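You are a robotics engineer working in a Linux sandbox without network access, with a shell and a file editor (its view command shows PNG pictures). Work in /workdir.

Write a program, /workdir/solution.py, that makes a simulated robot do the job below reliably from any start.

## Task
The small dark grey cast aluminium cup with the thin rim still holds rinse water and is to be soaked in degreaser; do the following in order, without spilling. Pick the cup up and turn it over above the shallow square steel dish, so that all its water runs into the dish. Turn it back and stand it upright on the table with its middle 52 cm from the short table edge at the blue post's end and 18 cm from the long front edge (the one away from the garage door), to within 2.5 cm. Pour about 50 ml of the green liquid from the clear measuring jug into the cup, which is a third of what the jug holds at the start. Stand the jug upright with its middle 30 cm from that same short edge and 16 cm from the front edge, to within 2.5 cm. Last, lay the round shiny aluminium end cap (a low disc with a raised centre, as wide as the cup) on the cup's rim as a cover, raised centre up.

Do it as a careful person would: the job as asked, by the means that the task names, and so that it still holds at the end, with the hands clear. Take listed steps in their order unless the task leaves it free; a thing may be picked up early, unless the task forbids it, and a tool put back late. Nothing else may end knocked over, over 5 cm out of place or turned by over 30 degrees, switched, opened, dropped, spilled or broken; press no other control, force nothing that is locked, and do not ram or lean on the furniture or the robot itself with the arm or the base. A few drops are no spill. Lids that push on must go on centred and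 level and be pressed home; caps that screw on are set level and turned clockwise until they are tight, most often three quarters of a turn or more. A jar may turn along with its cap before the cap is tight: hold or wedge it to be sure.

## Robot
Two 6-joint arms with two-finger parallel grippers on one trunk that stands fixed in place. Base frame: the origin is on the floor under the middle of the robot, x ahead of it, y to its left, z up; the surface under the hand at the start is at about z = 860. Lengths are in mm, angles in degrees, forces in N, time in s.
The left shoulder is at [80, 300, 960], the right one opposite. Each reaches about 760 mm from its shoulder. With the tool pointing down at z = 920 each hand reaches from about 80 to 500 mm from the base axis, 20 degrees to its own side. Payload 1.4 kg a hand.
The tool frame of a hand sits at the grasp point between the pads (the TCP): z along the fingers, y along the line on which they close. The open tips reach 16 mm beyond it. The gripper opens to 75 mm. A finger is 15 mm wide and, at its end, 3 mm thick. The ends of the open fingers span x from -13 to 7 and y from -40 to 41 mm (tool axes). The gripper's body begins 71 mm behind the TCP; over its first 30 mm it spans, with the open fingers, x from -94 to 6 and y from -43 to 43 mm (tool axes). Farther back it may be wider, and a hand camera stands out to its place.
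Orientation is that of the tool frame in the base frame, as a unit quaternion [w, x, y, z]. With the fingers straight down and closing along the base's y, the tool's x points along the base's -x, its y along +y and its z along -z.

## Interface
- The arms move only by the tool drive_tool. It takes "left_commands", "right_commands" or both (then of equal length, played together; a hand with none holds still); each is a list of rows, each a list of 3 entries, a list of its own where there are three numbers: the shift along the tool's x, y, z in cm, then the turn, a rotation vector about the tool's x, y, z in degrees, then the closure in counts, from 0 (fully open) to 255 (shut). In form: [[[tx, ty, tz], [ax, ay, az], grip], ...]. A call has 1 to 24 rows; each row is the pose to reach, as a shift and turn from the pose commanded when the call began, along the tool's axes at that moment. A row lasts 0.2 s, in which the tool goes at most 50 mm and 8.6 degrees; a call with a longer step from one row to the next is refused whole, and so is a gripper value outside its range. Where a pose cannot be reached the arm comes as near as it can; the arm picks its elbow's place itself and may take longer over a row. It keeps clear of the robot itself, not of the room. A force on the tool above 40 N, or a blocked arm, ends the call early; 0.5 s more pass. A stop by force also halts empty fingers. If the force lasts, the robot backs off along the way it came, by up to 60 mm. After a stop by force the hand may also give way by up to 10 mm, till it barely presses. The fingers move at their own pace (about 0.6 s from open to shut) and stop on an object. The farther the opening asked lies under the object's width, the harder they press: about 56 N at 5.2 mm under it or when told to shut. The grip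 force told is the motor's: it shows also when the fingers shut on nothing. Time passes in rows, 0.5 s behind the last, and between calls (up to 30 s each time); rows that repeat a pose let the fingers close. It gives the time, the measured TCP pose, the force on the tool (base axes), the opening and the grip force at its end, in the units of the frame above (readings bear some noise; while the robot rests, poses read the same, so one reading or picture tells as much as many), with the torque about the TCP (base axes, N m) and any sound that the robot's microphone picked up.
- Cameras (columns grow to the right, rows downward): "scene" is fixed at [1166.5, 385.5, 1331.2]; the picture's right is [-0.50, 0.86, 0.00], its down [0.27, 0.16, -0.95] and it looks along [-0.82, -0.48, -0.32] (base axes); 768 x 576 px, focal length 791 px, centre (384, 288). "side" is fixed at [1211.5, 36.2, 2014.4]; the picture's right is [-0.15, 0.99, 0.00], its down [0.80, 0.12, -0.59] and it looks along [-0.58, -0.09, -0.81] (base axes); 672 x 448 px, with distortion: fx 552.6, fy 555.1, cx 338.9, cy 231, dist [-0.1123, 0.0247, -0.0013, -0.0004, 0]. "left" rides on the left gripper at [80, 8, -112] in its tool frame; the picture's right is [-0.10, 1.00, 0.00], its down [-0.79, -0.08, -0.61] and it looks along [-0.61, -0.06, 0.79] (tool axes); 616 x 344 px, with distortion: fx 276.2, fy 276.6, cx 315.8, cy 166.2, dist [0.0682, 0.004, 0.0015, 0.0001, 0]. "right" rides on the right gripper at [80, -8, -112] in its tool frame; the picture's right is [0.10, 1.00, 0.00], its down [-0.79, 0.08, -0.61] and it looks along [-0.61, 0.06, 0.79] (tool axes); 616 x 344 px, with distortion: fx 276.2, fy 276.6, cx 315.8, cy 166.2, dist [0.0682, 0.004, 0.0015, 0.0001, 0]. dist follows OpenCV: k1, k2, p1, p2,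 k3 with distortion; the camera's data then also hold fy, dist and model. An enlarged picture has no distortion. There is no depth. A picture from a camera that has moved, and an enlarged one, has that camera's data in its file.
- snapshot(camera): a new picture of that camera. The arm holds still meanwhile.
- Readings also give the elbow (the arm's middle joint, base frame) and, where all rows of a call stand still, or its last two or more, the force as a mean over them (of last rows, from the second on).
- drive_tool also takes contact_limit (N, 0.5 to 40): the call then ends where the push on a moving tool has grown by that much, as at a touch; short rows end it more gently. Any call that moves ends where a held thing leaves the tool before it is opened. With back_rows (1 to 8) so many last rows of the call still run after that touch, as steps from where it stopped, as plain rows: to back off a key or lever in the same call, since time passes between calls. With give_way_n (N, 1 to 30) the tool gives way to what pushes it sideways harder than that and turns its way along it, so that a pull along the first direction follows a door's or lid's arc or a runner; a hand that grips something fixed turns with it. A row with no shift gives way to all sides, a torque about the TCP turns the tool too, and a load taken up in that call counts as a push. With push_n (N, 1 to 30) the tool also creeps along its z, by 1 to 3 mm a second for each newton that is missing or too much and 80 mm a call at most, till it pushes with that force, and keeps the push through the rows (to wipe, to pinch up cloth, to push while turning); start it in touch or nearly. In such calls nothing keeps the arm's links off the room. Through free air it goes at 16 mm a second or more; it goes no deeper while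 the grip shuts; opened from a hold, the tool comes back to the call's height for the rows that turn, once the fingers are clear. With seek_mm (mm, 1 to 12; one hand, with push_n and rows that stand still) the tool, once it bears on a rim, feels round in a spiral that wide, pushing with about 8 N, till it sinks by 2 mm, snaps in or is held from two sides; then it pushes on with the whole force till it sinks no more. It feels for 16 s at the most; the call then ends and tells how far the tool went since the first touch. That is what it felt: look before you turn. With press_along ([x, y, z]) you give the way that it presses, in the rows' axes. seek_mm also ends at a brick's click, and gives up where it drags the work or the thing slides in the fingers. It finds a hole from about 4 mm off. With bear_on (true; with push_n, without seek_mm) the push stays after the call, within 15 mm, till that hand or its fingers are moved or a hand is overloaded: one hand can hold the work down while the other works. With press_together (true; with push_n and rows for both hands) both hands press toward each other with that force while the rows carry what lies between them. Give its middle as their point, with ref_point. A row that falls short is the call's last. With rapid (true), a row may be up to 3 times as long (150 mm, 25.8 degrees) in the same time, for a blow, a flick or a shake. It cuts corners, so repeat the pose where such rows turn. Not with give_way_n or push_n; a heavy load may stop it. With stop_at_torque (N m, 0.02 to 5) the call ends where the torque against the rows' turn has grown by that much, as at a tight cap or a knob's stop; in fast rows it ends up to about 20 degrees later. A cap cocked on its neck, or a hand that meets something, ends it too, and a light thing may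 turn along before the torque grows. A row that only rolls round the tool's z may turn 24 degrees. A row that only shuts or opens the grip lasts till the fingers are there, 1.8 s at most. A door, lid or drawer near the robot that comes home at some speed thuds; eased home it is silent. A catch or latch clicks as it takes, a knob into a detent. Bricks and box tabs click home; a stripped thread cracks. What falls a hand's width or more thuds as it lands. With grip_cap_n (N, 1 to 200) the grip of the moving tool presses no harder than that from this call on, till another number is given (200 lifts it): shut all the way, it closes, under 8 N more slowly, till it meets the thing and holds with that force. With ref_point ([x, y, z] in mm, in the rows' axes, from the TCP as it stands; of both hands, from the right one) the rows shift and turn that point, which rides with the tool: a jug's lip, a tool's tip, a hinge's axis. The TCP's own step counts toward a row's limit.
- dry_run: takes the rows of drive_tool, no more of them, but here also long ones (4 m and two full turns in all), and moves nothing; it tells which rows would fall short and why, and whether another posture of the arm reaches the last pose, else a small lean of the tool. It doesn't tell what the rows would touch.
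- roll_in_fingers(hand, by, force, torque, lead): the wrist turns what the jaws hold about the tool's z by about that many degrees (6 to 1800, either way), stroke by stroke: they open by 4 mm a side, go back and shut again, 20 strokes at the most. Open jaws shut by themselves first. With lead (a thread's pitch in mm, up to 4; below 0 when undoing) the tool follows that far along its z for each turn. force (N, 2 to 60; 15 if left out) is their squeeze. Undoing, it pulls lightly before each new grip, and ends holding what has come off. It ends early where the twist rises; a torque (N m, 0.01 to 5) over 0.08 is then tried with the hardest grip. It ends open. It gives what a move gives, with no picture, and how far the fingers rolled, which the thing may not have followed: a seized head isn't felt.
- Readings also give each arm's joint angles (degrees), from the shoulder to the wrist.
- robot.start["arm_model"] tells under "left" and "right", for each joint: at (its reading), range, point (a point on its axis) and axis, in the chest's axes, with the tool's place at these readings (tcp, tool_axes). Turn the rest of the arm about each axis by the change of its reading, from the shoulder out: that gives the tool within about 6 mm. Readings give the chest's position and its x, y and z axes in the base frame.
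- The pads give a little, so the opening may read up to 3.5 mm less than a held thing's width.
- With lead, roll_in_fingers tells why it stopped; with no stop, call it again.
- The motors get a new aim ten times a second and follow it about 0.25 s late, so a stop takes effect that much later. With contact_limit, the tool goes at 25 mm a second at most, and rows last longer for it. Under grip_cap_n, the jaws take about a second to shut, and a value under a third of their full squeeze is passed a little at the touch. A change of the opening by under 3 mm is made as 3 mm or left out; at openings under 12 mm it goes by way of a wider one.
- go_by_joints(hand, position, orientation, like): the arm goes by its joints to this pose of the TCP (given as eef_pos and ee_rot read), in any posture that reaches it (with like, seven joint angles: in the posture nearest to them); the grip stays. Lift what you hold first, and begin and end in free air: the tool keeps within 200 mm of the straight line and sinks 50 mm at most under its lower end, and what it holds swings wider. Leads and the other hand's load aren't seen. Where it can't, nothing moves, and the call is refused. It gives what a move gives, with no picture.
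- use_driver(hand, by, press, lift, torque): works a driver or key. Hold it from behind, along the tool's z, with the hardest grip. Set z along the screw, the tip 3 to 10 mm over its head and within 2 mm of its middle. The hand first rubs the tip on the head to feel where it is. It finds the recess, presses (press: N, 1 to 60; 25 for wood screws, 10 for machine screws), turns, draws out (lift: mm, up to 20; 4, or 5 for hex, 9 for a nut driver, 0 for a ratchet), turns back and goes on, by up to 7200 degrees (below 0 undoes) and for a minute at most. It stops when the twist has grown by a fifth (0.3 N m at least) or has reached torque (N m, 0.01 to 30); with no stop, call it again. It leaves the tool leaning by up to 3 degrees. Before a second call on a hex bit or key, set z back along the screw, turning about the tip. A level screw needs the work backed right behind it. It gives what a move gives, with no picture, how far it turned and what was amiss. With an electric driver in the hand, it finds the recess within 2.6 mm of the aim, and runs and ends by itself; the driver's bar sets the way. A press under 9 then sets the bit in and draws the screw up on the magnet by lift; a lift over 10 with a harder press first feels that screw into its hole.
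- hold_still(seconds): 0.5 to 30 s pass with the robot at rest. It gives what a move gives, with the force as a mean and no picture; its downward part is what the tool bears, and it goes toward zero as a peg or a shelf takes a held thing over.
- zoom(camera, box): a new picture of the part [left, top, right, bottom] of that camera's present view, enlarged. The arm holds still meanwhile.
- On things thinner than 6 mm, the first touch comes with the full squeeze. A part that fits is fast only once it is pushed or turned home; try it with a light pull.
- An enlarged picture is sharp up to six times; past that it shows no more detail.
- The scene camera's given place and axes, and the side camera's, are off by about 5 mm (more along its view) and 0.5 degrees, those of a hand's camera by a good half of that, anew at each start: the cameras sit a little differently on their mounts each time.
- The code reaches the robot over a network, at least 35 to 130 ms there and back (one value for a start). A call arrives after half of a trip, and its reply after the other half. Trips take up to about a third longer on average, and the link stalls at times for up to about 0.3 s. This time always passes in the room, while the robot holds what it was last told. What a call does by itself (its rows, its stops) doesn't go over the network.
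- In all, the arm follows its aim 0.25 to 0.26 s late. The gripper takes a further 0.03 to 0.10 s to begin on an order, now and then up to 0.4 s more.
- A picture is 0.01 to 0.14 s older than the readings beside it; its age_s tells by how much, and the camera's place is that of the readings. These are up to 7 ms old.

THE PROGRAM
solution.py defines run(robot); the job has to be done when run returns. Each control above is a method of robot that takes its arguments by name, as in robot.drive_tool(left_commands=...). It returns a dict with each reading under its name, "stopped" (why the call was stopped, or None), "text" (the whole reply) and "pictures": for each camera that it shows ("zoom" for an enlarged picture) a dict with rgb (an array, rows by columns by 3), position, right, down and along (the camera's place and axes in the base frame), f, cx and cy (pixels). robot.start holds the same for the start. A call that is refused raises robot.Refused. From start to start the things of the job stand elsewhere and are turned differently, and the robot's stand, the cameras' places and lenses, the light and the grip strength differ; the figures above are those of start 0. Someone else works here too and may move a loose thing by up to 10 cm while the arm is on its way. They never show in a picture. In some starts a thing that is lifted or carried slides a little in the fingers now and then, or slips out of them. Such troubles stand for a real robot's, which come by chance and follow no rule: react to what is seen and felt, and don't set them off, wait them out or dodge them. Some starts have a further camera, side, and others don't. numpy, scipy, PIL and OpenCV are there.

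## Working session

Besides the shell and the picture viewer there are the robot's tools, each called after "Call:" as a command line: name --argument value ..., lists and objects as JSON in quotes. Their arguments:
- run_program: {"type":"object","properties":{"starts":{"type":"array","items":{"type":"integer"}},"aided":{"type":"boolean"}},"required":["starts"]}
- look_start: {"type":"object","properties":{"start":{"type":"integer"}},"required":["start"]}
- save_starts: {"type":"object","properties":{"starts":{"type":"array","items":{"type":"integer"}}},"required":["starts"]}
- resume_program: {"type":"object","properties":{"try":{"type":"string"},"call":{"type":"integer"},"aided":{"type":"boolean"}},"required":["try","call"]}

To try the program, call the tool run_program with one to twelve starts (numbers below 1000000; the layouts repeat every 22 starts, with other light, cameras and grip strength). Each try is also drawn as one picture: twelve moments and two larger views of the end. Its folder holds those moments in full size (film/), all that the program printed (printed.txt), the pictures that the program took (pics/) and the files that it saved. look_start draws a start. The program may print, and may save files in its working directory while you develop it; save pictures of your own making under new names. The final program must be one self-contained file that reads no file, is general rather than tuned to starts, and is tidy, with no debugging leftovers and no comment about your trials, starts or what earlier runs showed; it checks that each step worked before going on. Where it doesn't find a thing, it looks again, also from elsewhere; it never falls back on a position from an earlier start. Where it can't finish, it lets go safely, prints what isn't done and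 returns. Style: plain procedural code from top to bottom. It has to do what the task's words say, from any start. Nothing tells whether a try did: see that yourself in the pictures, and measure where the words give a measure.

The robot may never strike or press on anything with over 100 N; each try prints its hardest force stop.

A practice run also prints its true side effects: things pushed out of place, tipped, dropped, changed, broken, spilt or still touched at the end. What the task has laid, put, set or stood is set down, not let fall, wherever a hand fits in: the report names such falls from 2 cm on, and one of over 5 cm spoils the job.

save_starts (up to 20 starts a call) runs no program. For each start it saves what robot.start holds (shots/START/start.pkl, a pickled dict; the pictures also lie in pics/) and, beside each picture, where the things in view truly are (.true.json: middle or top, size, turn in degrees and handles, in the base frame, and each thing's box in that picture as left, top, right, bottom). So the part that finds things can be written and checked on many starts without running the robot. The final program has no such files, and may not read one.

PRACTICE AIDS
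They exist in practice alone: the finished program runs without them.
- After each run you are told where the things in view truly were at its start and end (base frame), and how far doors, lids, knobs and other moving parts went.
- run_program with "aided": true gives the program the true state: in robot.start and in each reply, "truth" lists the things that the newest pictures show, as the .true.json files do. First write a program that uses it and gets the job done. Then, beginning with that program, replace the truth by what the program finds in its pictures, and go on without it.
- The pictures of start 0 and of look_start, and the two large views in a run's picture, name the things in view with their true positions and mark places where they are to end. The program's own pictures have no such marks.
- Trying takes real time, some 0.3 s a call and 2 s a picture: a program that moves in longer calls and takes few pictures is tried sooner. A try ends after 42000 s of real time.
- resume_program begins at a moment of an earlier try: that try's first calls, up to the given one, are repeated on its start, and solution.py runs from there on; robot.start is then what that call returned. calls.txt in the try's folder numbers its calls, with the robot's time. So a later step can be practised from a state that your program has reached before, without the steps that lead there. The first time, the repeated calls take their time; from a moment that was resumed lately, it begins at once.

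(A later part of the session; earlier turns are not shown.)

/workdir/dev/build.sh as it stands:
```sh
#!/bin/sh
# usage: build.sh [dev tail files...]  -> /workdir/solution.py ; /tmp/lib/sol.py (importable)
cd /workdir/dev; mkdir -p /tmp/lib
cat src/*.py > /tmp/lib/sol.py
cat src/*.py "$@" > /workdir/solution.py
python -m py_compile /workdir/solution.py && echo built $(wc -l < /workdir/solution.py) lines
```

```bash
cd /workdir/dev; ./build.sh; grep -n -A75 "PICK jug" ../runs/047_start169/dev.txt | cut -c1-230 | head -150
```

```text
built 1750 lines
59:[113 180.3] PICK jug
60-[118 186.7]  fit 49 jug at [642.2, 204.6, 862.4] moved [-1.2, -0.0, 2.4] [0.0, 0.0, -1.3] q 0.49 seen 0.69
61-[122 190.0]  fit 51 jug at [642.2, 206.5, 861.7] moved [-0.5, 1.3, 1.7] [-0.0, 0.0, -0.1] q 0.47 seen 0.65
62-[133 211.3]  fit 52 jug at [648.0, 214.5, 889.5] moved [7.1, 9.2, 12.5] [0.5, 1.6, 1.8] q 0.40 seen 0.50
63-[134 211.3]  fit 53 jug at [650.0, 212.5, 888.5] moved [9.1, 7.3, 3.6] [0.2, -0.5, -4.1] q 0.42 seen 0.47
64-[134 211.3]  fit 53 jug at [649.9, 213.0, 888.1] moved [2.0, -1.5, -1.4] [-0.8, -1.7, 1.7] q 0.48 seen 0.51
65-[134 211.3]  fit 53 jug at [649.6, 212.5, 888.6] moved [0.0, 0.8, 0.0] [-0.0, 0.7, 1.3] q 0.47 seen 0.50
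66-[134 211.3] picked left err [-0.9, 0.3, -0.7] F [0.5, -0.3, -4.6] open 9.80 jug at [649.6, 212.5, 888.6] tilt 1.08 true 2 cerr [-1.7, 2.4, 6.2]
67-[138 230.8] carried left err [-1.3, 4.7, 0.4] F [-6.8, 6.4, -3.7] open 9.80 jug at [468.1, -91.9, 881.8] tilt 0.76 true 2 cerr [5.4, 0.8, 7.4]
68-[143 240.6]  fit 55 cup at [574.2, -53.0, 861.9] moved [2.4, -2.5, 1.9] [0.0, 0.0, 0.0] q 0.59 seen 1.00
69-[144 242.0] tip 0 left err [0.2, -0.8, 1.1] F [-0.8, 0.5, -2.5] open 9.80 jug at [471.2, -99.8, 883.3] tilt 0.12 true 1 cerr [5.5, 0.8, 7.7]
70-[145 242.0]  fit 56 jug at [466.0, -95.4, 872.1] moved [-5.2, 4.4, -3.2] [0.5, 1.7, -0.2] q 0.41 seen 0.78
71-[146 242.0]  fit 57 jug at [467.1, -98.0, 874.6] moved [5.9, -3.3, -4.8] [0.8, 1.7, -3.9] q 0.46 seen 0.76
72-[146 242.0]  fit 57 jug at [467.3, -97.3, 873.9] moved [1.3, -1.9, 1.8] [-0.1, -0.6, -0.4] q 0.49 seen 0.78
73-[146 242.0]  fit 57 jug at [467.4, -97.6, 874.1] moved [0.2, 0.3, -0.5] [-0.0, -0.1, -0.1] q 0.49 seen 0.79
74-[149 251.2] tip 35 left err [1.1, 1.1, 6.0] F [-4.7, 2.1, -3.7] open 9.80 jug at [432.9, -118.4, 918.7] tilt 34.27 true 34 cerr [1.1, 1.6, -3.9]
75-[152 253.3]  fit 58 jug at [433.4, -120.7, 917.4] moved [3.0, -0.6, 12.2] [-0.6, -0.1, 0.4] q 0.32 seen 0.81
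76-[153 253.3]  fit 59 jug at [433.4, -120.4, 918.1] moved [5.9, -4.7, -1.9] [-1.0, 0.3, -3.4] q 0.33 seen 0.80
77-[153 253.3]  fit 59 jug at [433.2, -120.4, 917.8] moved [-0.1, 0.3, 0.4] [0.5, -0.1, -0.4] q 0.39 seen 0.81
78-[153 253.3]  fit 59 jug at [433.3, -120.4, 917.9] moved [0.2, 0.0, -0.5] [0.3, 0.1, 0.4] q 0.39 seen 0.81
79-[155 261.0] tip 50 left err [1.5, -0.7, 2.2] F [-3.5, 1.9, -3.2] open 9.80 jug at [425.0, -124.7, 921.4] tilt 49.62 true 50 cerr [3.7, 1.7, -0.2]
80-[158 263.1]  fit 60 jug at [423.3, -125.3, 921.6] moved [0.7, -1.2, 9.2] [4.8, 3.2, 6.3] q 0.33 seen 0.83
81-[159 263.1]  fit 61 jug at [424.0, -124.8, 920.4] moved [6.5, -5.7, -2.9] [-1.5, -0.2, -1.8] q 0.34 seen 0.80
82-[159 263.1]  fit 61 jug at [423.7, -125.4, 921.3] moved [0.4, -0.1, -0.3] [0.3, -0.3, -0.2] q 0.39 seen 0.83
83-[159 263.1]  fit 61 jug at [423.5, -125.5, 921.1] moved [0.1, -0.4, -0.1] [0.3, 0.7, 0.8] q 0.37 seen 0.84
84-[160 267.8] tip 58.0 left err [1.6, -0.1, 1.6] F [-4.6, 1.7, -3.2] open 9.80 jug at [422.5, -125.1, 922.2] tilt 57.03 true 56 cerr [4.8, 2.1, -0.8]
85-[163 269.8]  fit 62 jug at [428.4, -111.9, 912.8] moved [10.5, 13.0, 0.5] [8.7, -6.3, -2.0] q 0.31 seen 0.84
86-[164 269.8]  fit 63 jug at [418.7, -123.4, 921.2] moved [6.4, -5.2, -1.7] [-2.4, -1.0, -3.4] q 0.37 seen 0.79
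87-[164 269.8]  fit 63 jug at [428.9, -112.1, 912.2] moved [0.6, -0.2, -0.6] [0.3, -0.6, -0.1] q 0.33 seen 0.86
88-[164 269.8]  fit 63 jug at [418.8, -123.2, 920.8] moved [0.1, 0.2, -0.4] [0.0, -0.0, -0.4] q 0.38 seen 0.82
89-[165 273.4] tip 58.0 left err [-0.6, -1.0, -1.4] F [3.7, -1.5, -2.9] open 9.60 jug at [418.6, -125.7, 919.3] tilt 57.76 true 59 cerr [2.7, 0.1, 1.6]
90-[170 277.5]  fit 64 jug at [429.8, -111.5, 910.2] moved [10.6, 13.1, -0.7] [10.1, -5.0, -0.4] q 0.31 seen 0.85
91-[171 277.5]  fit 65 jug at [420.0, -125.6, 918.9] moved [7.5, -5.7, -2.3] [-2.7, -1.8, -3.1] q 0.35 seen 0.79
92-[171 277.5]  fit 65 jug at [429.5, -112.9, 910.8] moved [-0.3, -1.4, 0.6] [-0.2, 0.1, 0.2] q 0.35 seen 0.86
93-[171 277.5]  fit 65 jug at [424.6, -117.2, 912.7] moved [1.8, 0.1, 1.8] [0.3, 0.6, 0.7] q 0.26 seen 0.83
94-[171 277.5] TROUBLE in dose the jug does not sit well in the fingers
95-[171 277.5] RECOVER
96-[176 289.5] tip 0 left err [-2.8, 0.3, 4.8] F [0.2, 0.3, -0.9] open 9.60 jug at [468.7, -99.9, 885.6] tilt 0.88 true 2 cerr [-0.3, -0.5, 5.2]
97-[182 298.4]  fit 67 dish at [466.8, -286.1, 863.6] moved [1.5, -3.0, 3.6] [-0.0, -0.0, -0.3] q 0.79 seen 1.00
98-[185 301.9]  fit 69 cup at [571.6, -52.9, 860.7] moved [-1.0, -2.1, 0.7] [0.0, 0.0, 0.0] q 0.70 seen 1.00
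99-[188 305.0]  fit 71 cap at [642.5, -153.8, 860.4] moved [-0.0, -0.9, 0.4] [0.0, 0.0, 0.0] q 0.65 seen 1.00
100-[191 316.7] carried left err [2.5, -0.8, 3.4] F [-5.9, 1.4, -3.6] open 9.60 jug at [647.3, 203.5, 890.6] tilt 1.22 true 3 cerr [-2.3, 1.1, 3.2]
101-[194 326.1]  fit 72 jug at [650.6, 210.7, 893.6] moved [3.4, 7.2, 11.0] [1.5, -0.6, 0.5] q 0.39 seen 0.51
102-[195 326.1]  fit 73 jug at [651.4, 204.4, 894.2] moved [11.3, 4.9, 5.8] [0.6, 0.4, -7.4] q 0.44 seen 0.47
103-[195 326.1]  fit 73 jug at [652.0, 212.9, 892.6] moved [1.4, 2.2, -1.0] [-0.7, 0.0, -0.5] q 0.51 seen 0.50
104-[195 326.1]  fit 73 jug at [652.0, 213.0, 892.5] moved [0.0, 0.1, -0.1] [-0.1, 0.0, 1.9] q 0.51 seen 0.50
105-[199 331.8]  fit 74 jug at [641.7, 198.6, 871.9] moved [-1.7, -5.8, 10.5] [-2.1, 1.0, -0.4] q 0.41 seen 0.50
106-[200 331.8]  fit 75 jug at [645.8, 203.7, 868.6] moved [2.4, -0.7, -0.8] [-1.2, -0.3, -0.2] q 0.48 seen 0.50
107-[200 331.8]  fit 75 jug at [642.0, 199.3, 870.9] moved [0.3, 0.7, -0.9] [-1.3, 0.6, 0.7] q 0.52 seen 0.48
108-[200 331.8]  fit 75 jug at [644.1, 200.9, 869.8] moved [0.6, -0.0, 1.1] [-0.1, -0.2, 2.2] q 0.48 seen 0.48
109-[202 339.6] let go left err [3.1, -0.1, 11.6] F [-0.1, -0.1, 2.5] open 9.60 jug at [647.2, 204.2, 866.6] tilt 1.66 true 3 cerr [1.3, 10.0, 4.3]
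110-[211 361.1]  fit 77 jug at [648.7, 190.9, 859.5] moved [1.5, -13.2, -0.5] [-0.0, -0.0, 3.3] q 0.46 seen 0.82
111-[211 361.1]  fit 77 jug at [649.9, 190.6, 856.8] moved [1.3, -0.3, -2.8] [0.0, 0.0, -0.8] q 0.45 seen 0.82
112-[215 367.6]  fit 79 dish at [464.8, -282.6, 861.6] moved [-0.7, 1.0, 1.6] [0.0, 0.0, 0.4] q 0.75 seen 1.00
113-[218 371.6]  fit 81 cup at [571.3, -52.1, 861.0] moved [-1.3, -0.4, 1.0] [0.0, 0.0, 0.0] q 0.78 seen 1.00
114-[221 374.6]  fit 83 cap at [641.7, -153.9, 861.6] moved [-0.4, -0.0, 1.6] [0.0, 0.0, 0.0] q 0.64 seen 1.00
115-[224 378.5]  fit 85 dish at [463.0, -284.7, 861.1] moved [-2.4, -1.3, 1.1] [-0.0, -0.0, -0.3] q 0.75 seen 1.00
116-[227 382.6]  fit 87 cup at [571.5, -50.9, 860.8] moved [-1.1, 0.7, 0.8] [0.0, 0.0, 0.0] q 0.80 seen 1.00
117-[230 386.5]  fit 89 cap at [640.0, -150.5, 862.3] moved [-2.3, 3.2, 2.3] [0.0, 0.0, 0.0] q 0.65 seen 1.00
118-[233 391.0]  fit 91 jug at [649.1, 191.6, 859.2] moved [0.7, 0.3, -0.8] [-0.0, 0.0, 0.2] q 0.49 seen 0.79
119-[233 391.0]  fit 91 jug at [649.0, 191.7, 859.3] moved [-0.2, 0.0, 0.1] [0.0, 0.0, -0.5] q 0.49 seen 0.79
120-[234 395.0] DONE stand cup
121-[234 395.0] corner [2.6, -9.5] jug [ 2.2 -4.4] dish [-1.4 -0.8] cup [-1.3  1.3] cap [ 1.9 -2.4]
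122:[235 398.3] PICK jug
123-[241 405.7]  fit 93 jug at [648.4, 192.4, 861.6] moved [-0.2, 0.8, 1.6] [0.0, -0.0, -0.8] q 0.49 seen 0.69
124-[245 409.0]  fit 95 jug at [648.2, 193.1, 860.2] moved [-0.2, 0.8, 0.2] [0.0, -0.0, 0.5] q 0.47 seen 0.65
125-[258 432.2]  fit 96 jug at [655.8, 198.6, 889.8] moved [7.4, 6.2, 9.7] [-1.1, 0.5, -6.7] q 0.40 seen 0.44
126-[259 432.2]  fit 97 jug at [656.2, 196.1, 889.6] moved [7.8, 3.7, 1.5] [-0.8, -0.3, -3.8] q 0.41 seen 0.46
127-[259 432.2]  fit 97 jug at [655.9, 196.6, 889.0] moved [0.1, -2.0, -0.8] [-0.8, -0.1, -0.3] q 0.42 seen 0.45
128-[259 432.2]  fit 97 jug at [655.6, 195.6, 889.8] moved [0.4, 0.9, 0.2] [0.2, 0.2, 0.7] q 0.46 seen 0.48
129-[259 432.2] picked left err [-0.2, 0.2, 2.2] F [-2.3, 2.1, -4.3] open 9.80 jug at [655.6, 195.6, 889.8] tilt 1.89 true 1 cerr [-0.5, 1.0, 3.7]
130-[263 451.6] carried left err [3.0, 3.7, 12.3] F [-5.1, 6.0, -1.6] open 9.30 jug at [476.2, -95.5, 895.9] tilt 1.61 true 4 cerr [-2.0, 5.9, 33.1]
131-[270 464.4]  fit 99 cup at [573.6, -53.7, 861.2] moved [0.5, -2.7, 1.2] [0.0, 0.0, 0.0] q 0.56 seen 1.00
132-[271 465.8] tip 0 left err [3.7, -3.2, 9.4] F [-3.6, 4.6, 2.4] open 9.30 jug at [477.8, -104.2, 893.2] tilt 2.09 true 3 cerr [-4.8, 3.9, 31.4]
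133-[276 470.7]  fit 100 jug at [483.9, -99.5, 857.9] moved [7.2, 4.7, -25.7] [4.5, 1.0, -2.7] q 0.42 seen 0.88
134-[277 470.7]  fit 101 jug at [483.6, -104.1, 890.5] moved [12.3, -5.6, 0.9] [4.4, 1.9, -6.7] q 0.30 seen 0.77
135-[277 470.7]  fit 101 jug at [484.4, -100.3, 858.9] moved [0.5, -0.8, 1.0] [-0.2, -0.3, 1.6] q 0.47 seen 0.89
136-[277 470.7]  fit 101 jug at [484.5, -100.3, 859.1] moved [0.1, -0.0, 0.1] [0.1, -0.1, 1.0] q 0.46 seen 0.88
137-[277 470.7] TROUBLE in dose the jug does not sit well in the fingers
138-[277 470.7] RECOVER
139-[278 474.1] tip 0 left err [-2.5, 2.3, -20.9] F [3.3, -1.9, -1.7] open 9.30 jug at [467.0, -93.4, 860.2] tilt 3.08 true 3 cerr [2.5, 5.0, -2.3]
140-[285 485.5]  fit 103 dish at [466.8, -284.8, 861.4] moved [0.9, -1.7, 1.4] [-0.0, -0.0, -0.2] q 0.78 seen 1.00
141-[288 488.9]  fit 105 cup at [573.2, -52.3, 859.2] moved [0.1, -1.2, -0.8] [0.0, 0.0, 0.0] q 0.72 seen 1.00
142-[291 492.2]  fit 107 cap at [641.4, -150.5, 861.1] moved [-0.7, 2.2, 1.1] [0.0, 0.0, 0.0] q 0.66 seen 1.00
143-[294 504.3] carried left err [-6.0, -4.1, -11.8] F [-6.8, 2.6, -3.9] open 8.40 jug at [640.4, 186.5, 874.7] tilt 2.29 true 5 cerr [-15.4, 7.7, 4.3]
144-[297 513.8]  fit 108 jug at [655.0, 179.7, 874.7] moved [14.5, -6.9, 8.0] [-3.7, -0.6, -0.6] q 0.39 seen 0.62
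145-[298 513.8]  fit 109 jug at [654.6, 183.0, 873.0] moved [14.1, -3.6, -1.8] [-2.2, -0.4, -6.6] q 0.39 seen 0.59
146-[298 513.8]  fit 109 jug at [654.4, 181.5, 873.8] moved [-0.5, 1.8, -0.9] [0.4, 0.9, 0.4] q 0.44 seen 0.62
147-[298 513.8]  fit 109 jug at [654.2, 180.5, 874.1] moved [0.2, -0.7, 1.0] [-0.9, 0.0, -0.2] q 0.40 seen 0.59
148-[304 523.0]  fit 110 jug at [654.1, 188.1, 868.5] moved [6.0, -4.3, 9.4] [-1.5, -1.6, 0.2] q 0.39 seen 0.52
149-[305 523.0]  fit 111 jug at [651.9, 196.2, 865.4] moved [18.3, 0.3, -2.4] [-1.2, -1.5, -7.9] q 0.34 seen 0.49
150-[305 523.0]  fit 111 jug at [651.7, 186.9, 867.4] moved [-2.4, -1.2, -1.1] [-0.0, 1.9, -0.9] q 0.36 seen 0.51
151-[305 523.0]  fit 111 jug at [653.4, 189.5, 866.9] moved [3.9, -1.0, 1.6] [-1.7, -2.1, 1.0] q 0.38 seen 0.49
152-[307 531.4] let go left err [3.7, -1.2, 11.6] F [1.4, -1.1, 3.5] open 8.20 jug at [654.2, 189.2, 865.4] tilt 2.30 true 5 cerr [-3.3, 4.8, 3.2]
153-[316 553.8]  fit 113 jug at [651.9, 181.0, 857.9] moved [-2.4, -8.3, -2.1] [0.0, -0.0, 9.8] q 0.45 seen 0.69
154-[316 553.8]  fit 113 jug at [654.8, 179.8, 857.4] moved [3.0, -1.2, -0.5] [0.0, 0.0, -0.9] q 0.43 seen 0.69
155-[320 560.8]  fit 115 dish at [466.0, -281.9, 860.3] moved [0.1, 1.0, 0.3] [0.0, 0.0, 0.2] q 0.78 seen 1.00
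156-[323 564.7]  fit 117 cup at [572.6, -50.9, 860.4] moved [-0.3, 0.2, 0.4] [0.0, 0.0, 0.0] q 0.79 seen 1.00
157-[326 568.6]  fit 119 cap at [640.3, -151.2, 861.1] moved [-1.9, 1.3, 1.1] [0.0, 0.0, 0.0] q 0.66 seen 1.00
158-[329 573.1]  fit 121 dish at [463.7, -284.5, 858.7] moved [-2.2, -1.9, -1.3] [0.0, 0.0, -0.2] q 0.73 seen 1.00
159-[332 577.1]  fit 123 cup at [571.9, -49.4, 860.4] moved [-0.9, 1.1, 0.4] [0.0, 0.0, 0.0] q 0.79 seen 1.00
160-[335 581.1]  fit 125 cap at [640.9, -149.8, 860.4] moved [-1.2, 1.9, 0.4] [0.0, 0.0, 0.0] q 0.63 seen 1.00
161-[338 585.6]  fit 127 jug at [650.7, 181.5, 859.4] moved [0.3, 0.0, -0.6] [-0.0, 0.0, 0.4] q 0.43 seen 0.65
162-[338 585.6]  fit 127 jug at [650.9, 181.4, 859.2] moved [0.2, -0.0, -0.2] [-0.0, 0.0, -0.3] q 0.43 seen 0.65
163-[339 589.6] DONE stand cup
164-[339 589.6] corner [2.5, -9.5] jug [-0.2 -5. ] dish [-1.3 -0.4] cup [-1.4  1.9] cap [ 1.9 -1.2]
165:[340 592.8] PICK jug
166-[348 603.0]  fit 129 jug at [652.0, 182.6, 860.8] moved [1.5, 1.0, 0.8] [0.0, -0.0, -1.1] q 0.50 seen 0.71
167-[355 609.5]  fit 131 jug at [651.9, 182.2, 860.4] moved [1.1, 0.6, 0.4] [0.0, 0.0, 0.7] q 0.39 seen 0.68
168-[369 632.7]  fit 132 jug at [637.1, 192.6, 868.1] moved [-0.3, 4.5, 10.6] [0.1, -0.8, 3.3] q 0.36 seen 0.36
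169-[370 632.7]  fit 133 jug at [637.0, 190.0, 868.6] moved [-0.4, 1.9, 3.1] [-0.6, -0.2, 2.3] q 0.49 seen 0.33
170-[370 632.7]  fit 133 jug at [637.4, 192.8, 867.5] moved [0.3, 0.2, -0.6] [-0.4, 0.5, -0.9] q 0.51 seen 0.32
171-[370 632.7]  fit 133 jug at [637.0, 191.0, 868.4] moved [0.0, 0.6, -0.2] [-0.1, 0.0, 0.8] q 0.50 seen 0.33
172-[370 632.7] picked left err [-10.8, 4.2, -24.3] F [3.0, -1.7, -2.8] open 9.60 jug at [637.0, 191.0, 868.4] tilt 3.19 true 3 cerr [-2.1, -2.7, 5.3]
173-[374 652.7] carried left err [-0.6, 8.4, -13.2] F [-3.9, 3.7, -0.1] open 9.60 jug at [469.8, -86.8, 868.9] tilt 2.19 true 3 cerr [-0.6, -1.1, 6.3]
174-[381 665.1]  fit 135 cup at [574.0, -52.1, 860.4] moved [1.2, -1.8, 0.4] [0.0, 0.0, 0.0] q 0.54 seen 1.00
175-[382 666.5] tip 0 left err [-5.2, 4.6, -10.6] F [-2.0, 2.3, -3.3] open 9.60 jug at [465.2, -93.0, 869.9] tilt 1.97 true 3 cerr [-2.4, -3.1, 7.6]
176-[387 670.6]  fit 136 jug at [471.6, -85.1, 860.0] moved [4.0, 9.9, -4.9] [0.9, 1.0, 1.8] q 0.39 seen 0.78
177-[388 670.6]  fit 137 jug at [471.6, -89.9, 867.1] moved [6.8, 6.0, -3.0] [1.2, 1.0, 2.6] q 0.43 seen 0.76
178-[388 670.6]  fit 137 jug at [471.8, -87.7, 861.2] moved [0.2, -2.6, 1.2] [-0.3, -0.3, -3.3] q 0.44 seen 0.76
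179-[388 670.6]  fit 137 jug at [471.8, -89.6, 866.9] moved [0.3, 1.3, -0.2] [0.8, -0.2, 0.5] q 0.43 seen 0.76
180-[391 680.0] tip 35 left err [-5.0, 6.6, -9.3] F [-4.3, 2.6, -3.8] open 9.60 jug at [423.8, -110.5, 902.7] tilt 35.13 true 35 cerr [4.9, 3.1, -2.4]
181-[396 684.4]  fit 138 jug at [420.7, -110.3, 891.9] moved [0.7, 0.5, 7.7] [0.7, -0.7, 1.5] q 0.34 seen 0.78
182-[397 684.4]  fit 139 jug at [419.9, -112.6, 893.9] moved [3.6, 3.1, -6.2] [0.4, 1.2, 1.0] q 0.39 seen 0.76
183-[397 684.4]  fit 139 jug at [420.2, -110.9, 893.1] moved [-0.5, -0.6, 1.2] [-0.1, 0.4, -0.4] q 0.38 seen 0.77
184-[397 684.4]  fit 139 jug at [420.0, -112.3, 893.5] moved [0.1, 0.3, -0.3] [-0.6, -0.2, -0.8] q 0.40 seen 0.76
185-[399 692.2] tip 50 left err [-3.6, 5.0, -17.5] F [-5.3, 1.6, -3.4] open 9.60 jug at [415.9, -115.4, 901.3] tilt 50.66 true 50 cerr [3.6, 4.2, -3.1]
186-[404 696.3]  fit 140 jug at [414.0, -107.3, 896.4] moved [3.4, 5.6, 5.3] [2.9, 1.1, 2.8] q 0.39 seen 0.81
187-[405 696.3]  fit 141 jug at [411.6, -114.4, 903.3] moved [2.9, 1.5, -3.3] [0.3, 1.1, 0.7] q 0.42 seen 0.75
188-[405 696.3]  fit 141 jug at [414.8, -107.5, 895.5] moved [0.9, -0.2, -0.9] [-0.7, -0.2, -0.7] q 0.50 seen 0.81
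189-[405 696.3]  fit 141 jug at [414.8, -107.4, 895.6] moved [-0.1, 0.1, 0.0] [0.2, 0.1, 0.2] q 0.50 seen 0.81
190-[406 701.6] tip 58.0 left err [-3.2, 4.2, -18.1] F [-2.5, 0.3, -1.8] open 9.60 jug at [410.7, -116.4, 902.3] tilt 59.29 true 59 cerr [7.8, 8.3, -8.8]
191-[411 706.0]  fit 142 jug at [410.4, -120.6, 912.0] moved [-0.2, -0.9, 13.6] [2.7, 0.9, 0.5] q 0.33 seen 0.83
192-[412 706.0]  fit 143 jug at [411.9, -119.2, 907.6] moved [1.3, 0.6, 1.2] [1.2, 0.3, 1.0] q 0.38 seen 0.84
193-[412 706.0]  fit 143 jug at [410.3, -121.6, 910.9] moved [-0.1, -0.9, -1.1] [-0.0, -0.2, 0.8] q 0.41 seen 0.83
194-[412 706.0]  fit 143 jug at [411.9, -118.2, 908.4] moved [0.2, 0.2, 1.0] [-0.0, 0.4, -0.4] q 0.35 seen 0.85
195-[413 709.0] tip 58.0 left err [-4.1, 3.8, -14.6] F [9.2, -5.2, -2.8] open 9.60 jug at [410.1, -117.8, 905.7] tilt 59.33 true 59 cerr [7.4, 6.8, -5.4]
196-[418 713.4]  fit 144 jug at [412.7, -120.7, 912.9] moved [1.0, 0.3, 9.2] [2.8, 1.1, 1.6] q 0.30 seen 0.83
197-[419 713.4]  fit 145 jug at [412.6, -120.6, 912.3] moved [2.2, 1.9, 2.6] [1.0, 0.2, -0.2] q 0.37 seen 0.83
198-[419 713.4]  fit 145 jug at [412.5, -121.2, 912.7] moved [-0.1, -0.6, -0.2] [-0.3, 0.2, 0.3] q 0.38 seen 0.84
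199-[419 713.4]  fit 145 jug at [412.6, -120.7, 912.3] moved [0.1, 0.1, -0.2] [0.9, 0.2, 0.4] q 0.37 seen 0.83
200-[419 713.4] TROUBLE in dose the jug does not sit well in the fingers
201-[419 713.4] RECOVER
202-[424 725.4] tip 0 left err [-6.5, 3.9, -8.3] F [1.5, 1.1, -1.0] open 9.40 jug at [465.0, -95.1, 872.5] tilt 1.38 true 1 cerr [6.7, 5.4, 8.1]
203-[431 735.5]  fit 147 dish at [466.9, -283.9, 861.2] moved [0.9, -1.2, 1.2] [0.0, 0.0, 0.3] q 0.78 seen 1.00
204-[434 738.9]  fit 149 cup at [573.6, -51.5, 858.2] moved [0.7, -1.0, -1.8] [0.0, 0.0, 0.0] q 0.68 seen 1.00
205-[437 741.9]  fit 151 cap at [642.1, -153.7, 859.3] moved [-0.0, -2.1, -0.7] [0.0, 0.0, 0.0] q 0.64 seen 1.00
206-[440 754.4] carried left err [-6.2, -0.1, -2.2] F [-6.2, 1.5, -0.9] open 9.60 jug at [647.3, 181.1, 884.2] tilt 0.90 true 1 cerr [-7.6, 9.6, 4.9]
207-[443 763.8]  fit 152 jug at [656.4, 179.5, 884.8] moved [8.9, -1.9, 8.3] [0.3, 0.2, -5.4] q 0.42 seen 0.37
208-[444 763.8]  fit 153 jug at [658.9, 184.2, 882.5] moved [10.7, 1.9, 1.7] [0.7, 0.3, -4.7] q 0.52 seen 0.37
```

```bash
cd /workdir/dev; cat src/40_find.py | sed -n 1,220p
```

```text
# ---------------------------------------------------------------- finding things

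def greenness(shot):
    if "green" not in shot["fields"]:
        image = np.log(cv2.GaussianBlur(shot["rgb"].astype(np.float32), (0, 0), 1) + 12)
        tint = image[..., 1:2] - image[..., ::2]
        red, blue = np.moveaxis(tint - np.median(tint, axis=(0, 1)), -1, 0)
        shot["fields"]["green"] = np.clip(np.minimum(0.7 * red + 0.3 * blue, blue + 0.15), 0, 0.3)
    return shot["fields"]["green"]


def find_corner(shots):
    """Find the table's front edge together with the short edge at which it ends on the left."""
    def edge_support(start, end, shifts):
        outline, poses = stroke(start, end, int(length(end - start) / 4)), (shifts, np.eye(3))
        total, seen = np.sum([support(shot, outline, compose(inverse(eye_pose(shot)), poses), 0.8)
                              for shot in shots], axis=0)
        return total / (seen + 0.3)

    fronts = np.arange(200.0, 700)[:, None] * X + TABLE * Z
    marks, best = edge_support(-400 * Y, 400 * Y, fronts), (1.0, None)
    for _ in range(4):
        front = fronts[marks.argmax()]
        corners = front + np.arange(200.0, 900)[:, None] * Y
        ends = (marks.max() + edge_support(5 * X, 250 * X, corners)
                + edge_support(-80 * Y, 0 * Y, corners) - edge_support(0 * Y, 80 * Y, corners))
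        if ends.max() > best[0]:
            best = ends.max(), corners[ends.argmax()]
        marks[length(fronts - front) < 15] = -1
    if best[1] is not None:
        forget("corner", best[1])
    return best[1] is not None


def learn_edge(shot, across, along):
    """Take in where one of the two table edges shows in a picture."""
    eye = eye_pose(shot)
    points = foot_of("corner") + np.arange(0.0, 1000, 4)[:, None] * along
    points = points[(sample(open_view(shot), project(shot, points)) > 0.5) & (length(points - eye[0]) < 550)]
    if len(points) < 25:
        return
    shifts = np.arange(-25, 25, 0.5)[:, None] * across
    outline = np.c_[points, 0 * points + along]
    marks = support(shot, outline, compose(inverse(eye), (shifts, np.eye(3))), 0.8)[0]
    if marks.max() < 0.35:
        return
    normal = unit(np.cross(points.mean(0) - eye[0], along))
    row = normal @ sensitivity(shot, points.mean(0))[0]
    row[SLOTS["corner"]] = -normal[:2]
    learn(row[None], [-normal @ shifts[marks.argmax()]], 4.0 ** 2 * np.eye(1))


def likeness(shot, name, feet, heading):
    """How much a picture looks as if the thing stood at each of many places; how much is in view."""
    eye = eye_pose(shot)
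    if name == "jug":
        circles = np.vstack([radius * level(np.arange(0.0, 360, 20)) for radius in (20, 42, 75)])
        places = project(shot, feet[:, None] + circles + 12 * Z)
        seen = sample(open_view(shot), places).reshape(-1, 3, 18)
        green = (seen * sample(greenness(shot), places).reshape(-1, 3, 18)).sum(2) / (seen.sum(2) + 1e-6)
        share = seen.mean(2).min(1)
        return share * np.minimum(4 * (green[:, :2].mean(1) - green[:, 2]), 1), share
    facing = np.full(len(feet), heading) if name == "dish" else azimuth_of(eye[0] - feet)
    outline = OUTLINES[name](np.array([1.2, 0, 1]) * (eye[0][2] - TABLE))
    return support(shot, outline, compose(inverse(eye), (feet, about(Z, facing))), 1.2)


def candidates(shots, name):
    """The likeliest poses of a thing on the front part of the table, best first."""
    step, slip = (7.0, 3) if name in ("dish", "jug") else (3.5, 5)
    grid = np.meshgrid(np.arange(20, 340, step), np.arange(-1050, -20, step), [0])
    feet, found, poses = foot_of("corner") + np.stack(grid, -1).reshape(-1, 3), [], []
    in_view = [(sample(open_view(shot), project(shot, feet)[:, None])[:, 0] > 0.5)
               & (length(feet - eye_pose(shot)[0]) < 750) for shot in shots]
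    for heading in np.arange(0.0, 90, 7.5) if name == "dish" else [90.0]:
        sums = np.zeros((2, len(feet)))
        for shot, near in zip(shots, in_view):
            marks = np.zeros((2, len(feet)))
            if near.any():
                marks[:, near] = likeness(shot, name, feet[near], heading)
            marks = marks.reshape(2, *grid[0].shape[:2])
            sums += (0.8 * maximum_filter(marks, (1, slip, slip)) + 0.2 * marks).reshape(2, -1)
        found.append(np.c_[sums[0] / (sums[1] + 0.5), feet, np.full(len(feet), heading)])
    found = np.vstack(found)
    for other in set(headings) - {name}:
        found = found[length(found[:, 1:4] - foot_of(other)) > 50]
    for _ in range(4):
        best = found[found[:, 0].argmax()]
        poses.append((best[1:4], about(Z, best[4])))
        found = found[length(found[:, 1:4] - best[1:4]) > 40]
    return poses


def watch(hand, point, facing=None, elevation=45, distance=340, floor=180, keep_off=None, also=None):
    """Bring a hand to where its camera sees a point, as nearly as possible from the wished side.

    The hand stays out of the balls in keep_off, and has as many as it can of further points in view.
    """
    facing = bearing(hand, point) if facing is None else facing
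    choices = (range(-40, 41, 10), (-18, -11, -5, 0, 5), (0, 50, 100, 170, 250), range(-80, 81, 20),
               range(-28, 29, 14), (11, 19))
    changes = np.stack(np.meshgrid(*choices), -1).reshape(-1, 6)
    azimuth, elevation, distance, spin, aside, down = (changes + [facing, elevation, distance, 0.0, 0, 0]).T
    line = tool_axes(azimuth, 90 - elevation)
    axes = line @ about(Z, spin) @ about(X, aside) @ about(Y, down)
    tools = point - distance[:, None] * line[..., 2] - axes @ arms[hand]["mount"][0], axes
    centres, radii = arm_balls(hand, tools, opening(hand))
    from_elbow = (length(centres - link["readings"][OTHER[hand] + "_elbow"]) - radii).min(1)
    room = np.min([joints_for(hand, tools)[1], hand_gap(hand, tools, opening(hand)) - 20,
                   from_elbow - ELBOW_ROOM, tools[0][:, 2] - TABLE - floor,
                   foot_of("corner")[0] + 240 - tools[0][:, 0]], axis=0)
    if keep_off:
        room = np.minimum(room, gap_to_balls(centres, radii, keep_off) - 36)
    cost = np.abs(changes) @ [0.2, 0, 0.04, 0.03, 0.15, -0.5] + 0.06 * changes[:, 1] ** 2
    if also is not None:
        picture, eyes = link["robot"].start["pictures"][hand], compose(tools, arms[hand]["mount"])
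        places = pixels(picture, (also - eyes[0][:, None]) @ eyes[1])
        cost -= 50 * sample(past_fingers(picture, hand, opening(hand)), places).mean(1)
    best = (8 * np.minimum(room, 6) - cost).argmax()
    if room[best] < 0:
        raise Trouble(f"the {hand} camera has no clear view")
    travel(hand, (tools[0][best], axes[best]))


def jug_heading(shot, foot):
    """The axes with which the jug's handle, spout and scale lie best on edges.

    Seen edge on, the scale merges with the wall and does not count.
    """
    def merit(axes):
        pose = compose(inverse(eye_pose(shot)), (foot, axes))
        eye = inverse(pose)[0]
        edge_on = abs(level(SCALE_SIDE) @ level(azimuth_of(eye))) < 0.5
        outline = plain_jug_outline(eye) if edge_on else jug_outline(eye)
        return len(outline) * support(shot, outline, pose, 1.5)[0]

    return max(about(Z, np.arange(0.0, 360, 2)), key=merit)


def fit_standing(shot, name, pose, doubt, any_heading):
    """Fit a thing that stands near a pose; the jug may also be turned any way."""
    outline = wall_outline if name == "cup" and progress.get("cap raised") else OUTLINES[name]
    spin = 4 if name in ("dish", "jug") else 0
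    first = fit(shot, outline, pose, [doubt, doubt, 3, 0, 0, spin])
    if name != "jug" or not any_heading:
        return first
    foot, axes = first[0]
    second = fit(shot, outline, (foot, jug_heading(shot, foot)), [5, 5, 3, 0, 0, spin], 2000)
    turned = length(turn_vector(second[0][1] @ axes.T)) > 10
    return second if turned or second[1] > first[1] else first


def sight(hand, name, expected=None, doubt=5.0):
    """Look closely at a thing that should be standing at about that pose, and learn its place."""
    pose = expected or pose_of(name)
    close = enlarge(look(hand), hull_points(name, pose), 8 + 2 * doubt)
    close["screens"] = [hull_points(arm["load"][0], held_pose(side)) for side, arm in arms.items()
                        if arm["load"] and arm["load"][0] != "jug"]
    pose, quality, seen = fit_standing(close, name, pose, doubt, expected is not None)
    if quality < GOOD_FIT[name] or seen < LEAST_SEEN:
        return False
    learn_place(name, close, pose)
    return True


def tour(hand, views):
    shots = []
    for view in views:
        travel(hand, polar_pose(hand, *view))
        shots.append(shoot(hand))
    return shots


def search(hand, name, shots=()):
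    """Look closely at the likeliest places for a thing, and from other views if it is not there."""
    progress.pop(name + " raised", None)
    for views in (VIEWS[hand], MORE_VIEWS):
        shots = shots or tour(hand, views)
        for pose in candidates(shots, name):
            watch(hand, pose[0])
            if sight(hand, name, pose, 8):
                return
        shots = ()
    raise Trouble(f"the {name} cannot be found")


def confirm(hand, name):
    """Check from above that a thing stands at its known place, and search for it if not."""
    if name in headings:
        watch(hand, foot_of(name))
        if any(sight(hand, name, pose_of(name), doubt) for doubt in (5, 15)):
            return
    search(hand, name)


def survey():
    """Learn the arms' errors, the table's edges and the places of all things."""
    shots = {}
    for hand in HANDS:
        rise(hand)
    for hand in HANDS:
        shots[hand] = tour(hand, VIEWS[hand])
        square_up_roughly(shots[hand])
        learn_mount(shots[hand])
        for shot in shots[hand]:
            square_up(shot)
    shots = shots["left"] + shots["right"]
    if not find_corner(shots):
        shots += tour("left", MORE_VIEWS)
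        if not find_corner(shots):
            raise Trouble("the table's corner cannot be found")
    for shot in shots:
        learn_edge(shot, X, -Y)
        learn_edge(shot, Y, X)
    for name, hand in WATCHER.items():
        search(hand, name, shots)
        if hand == "left":
            park(hand)
```

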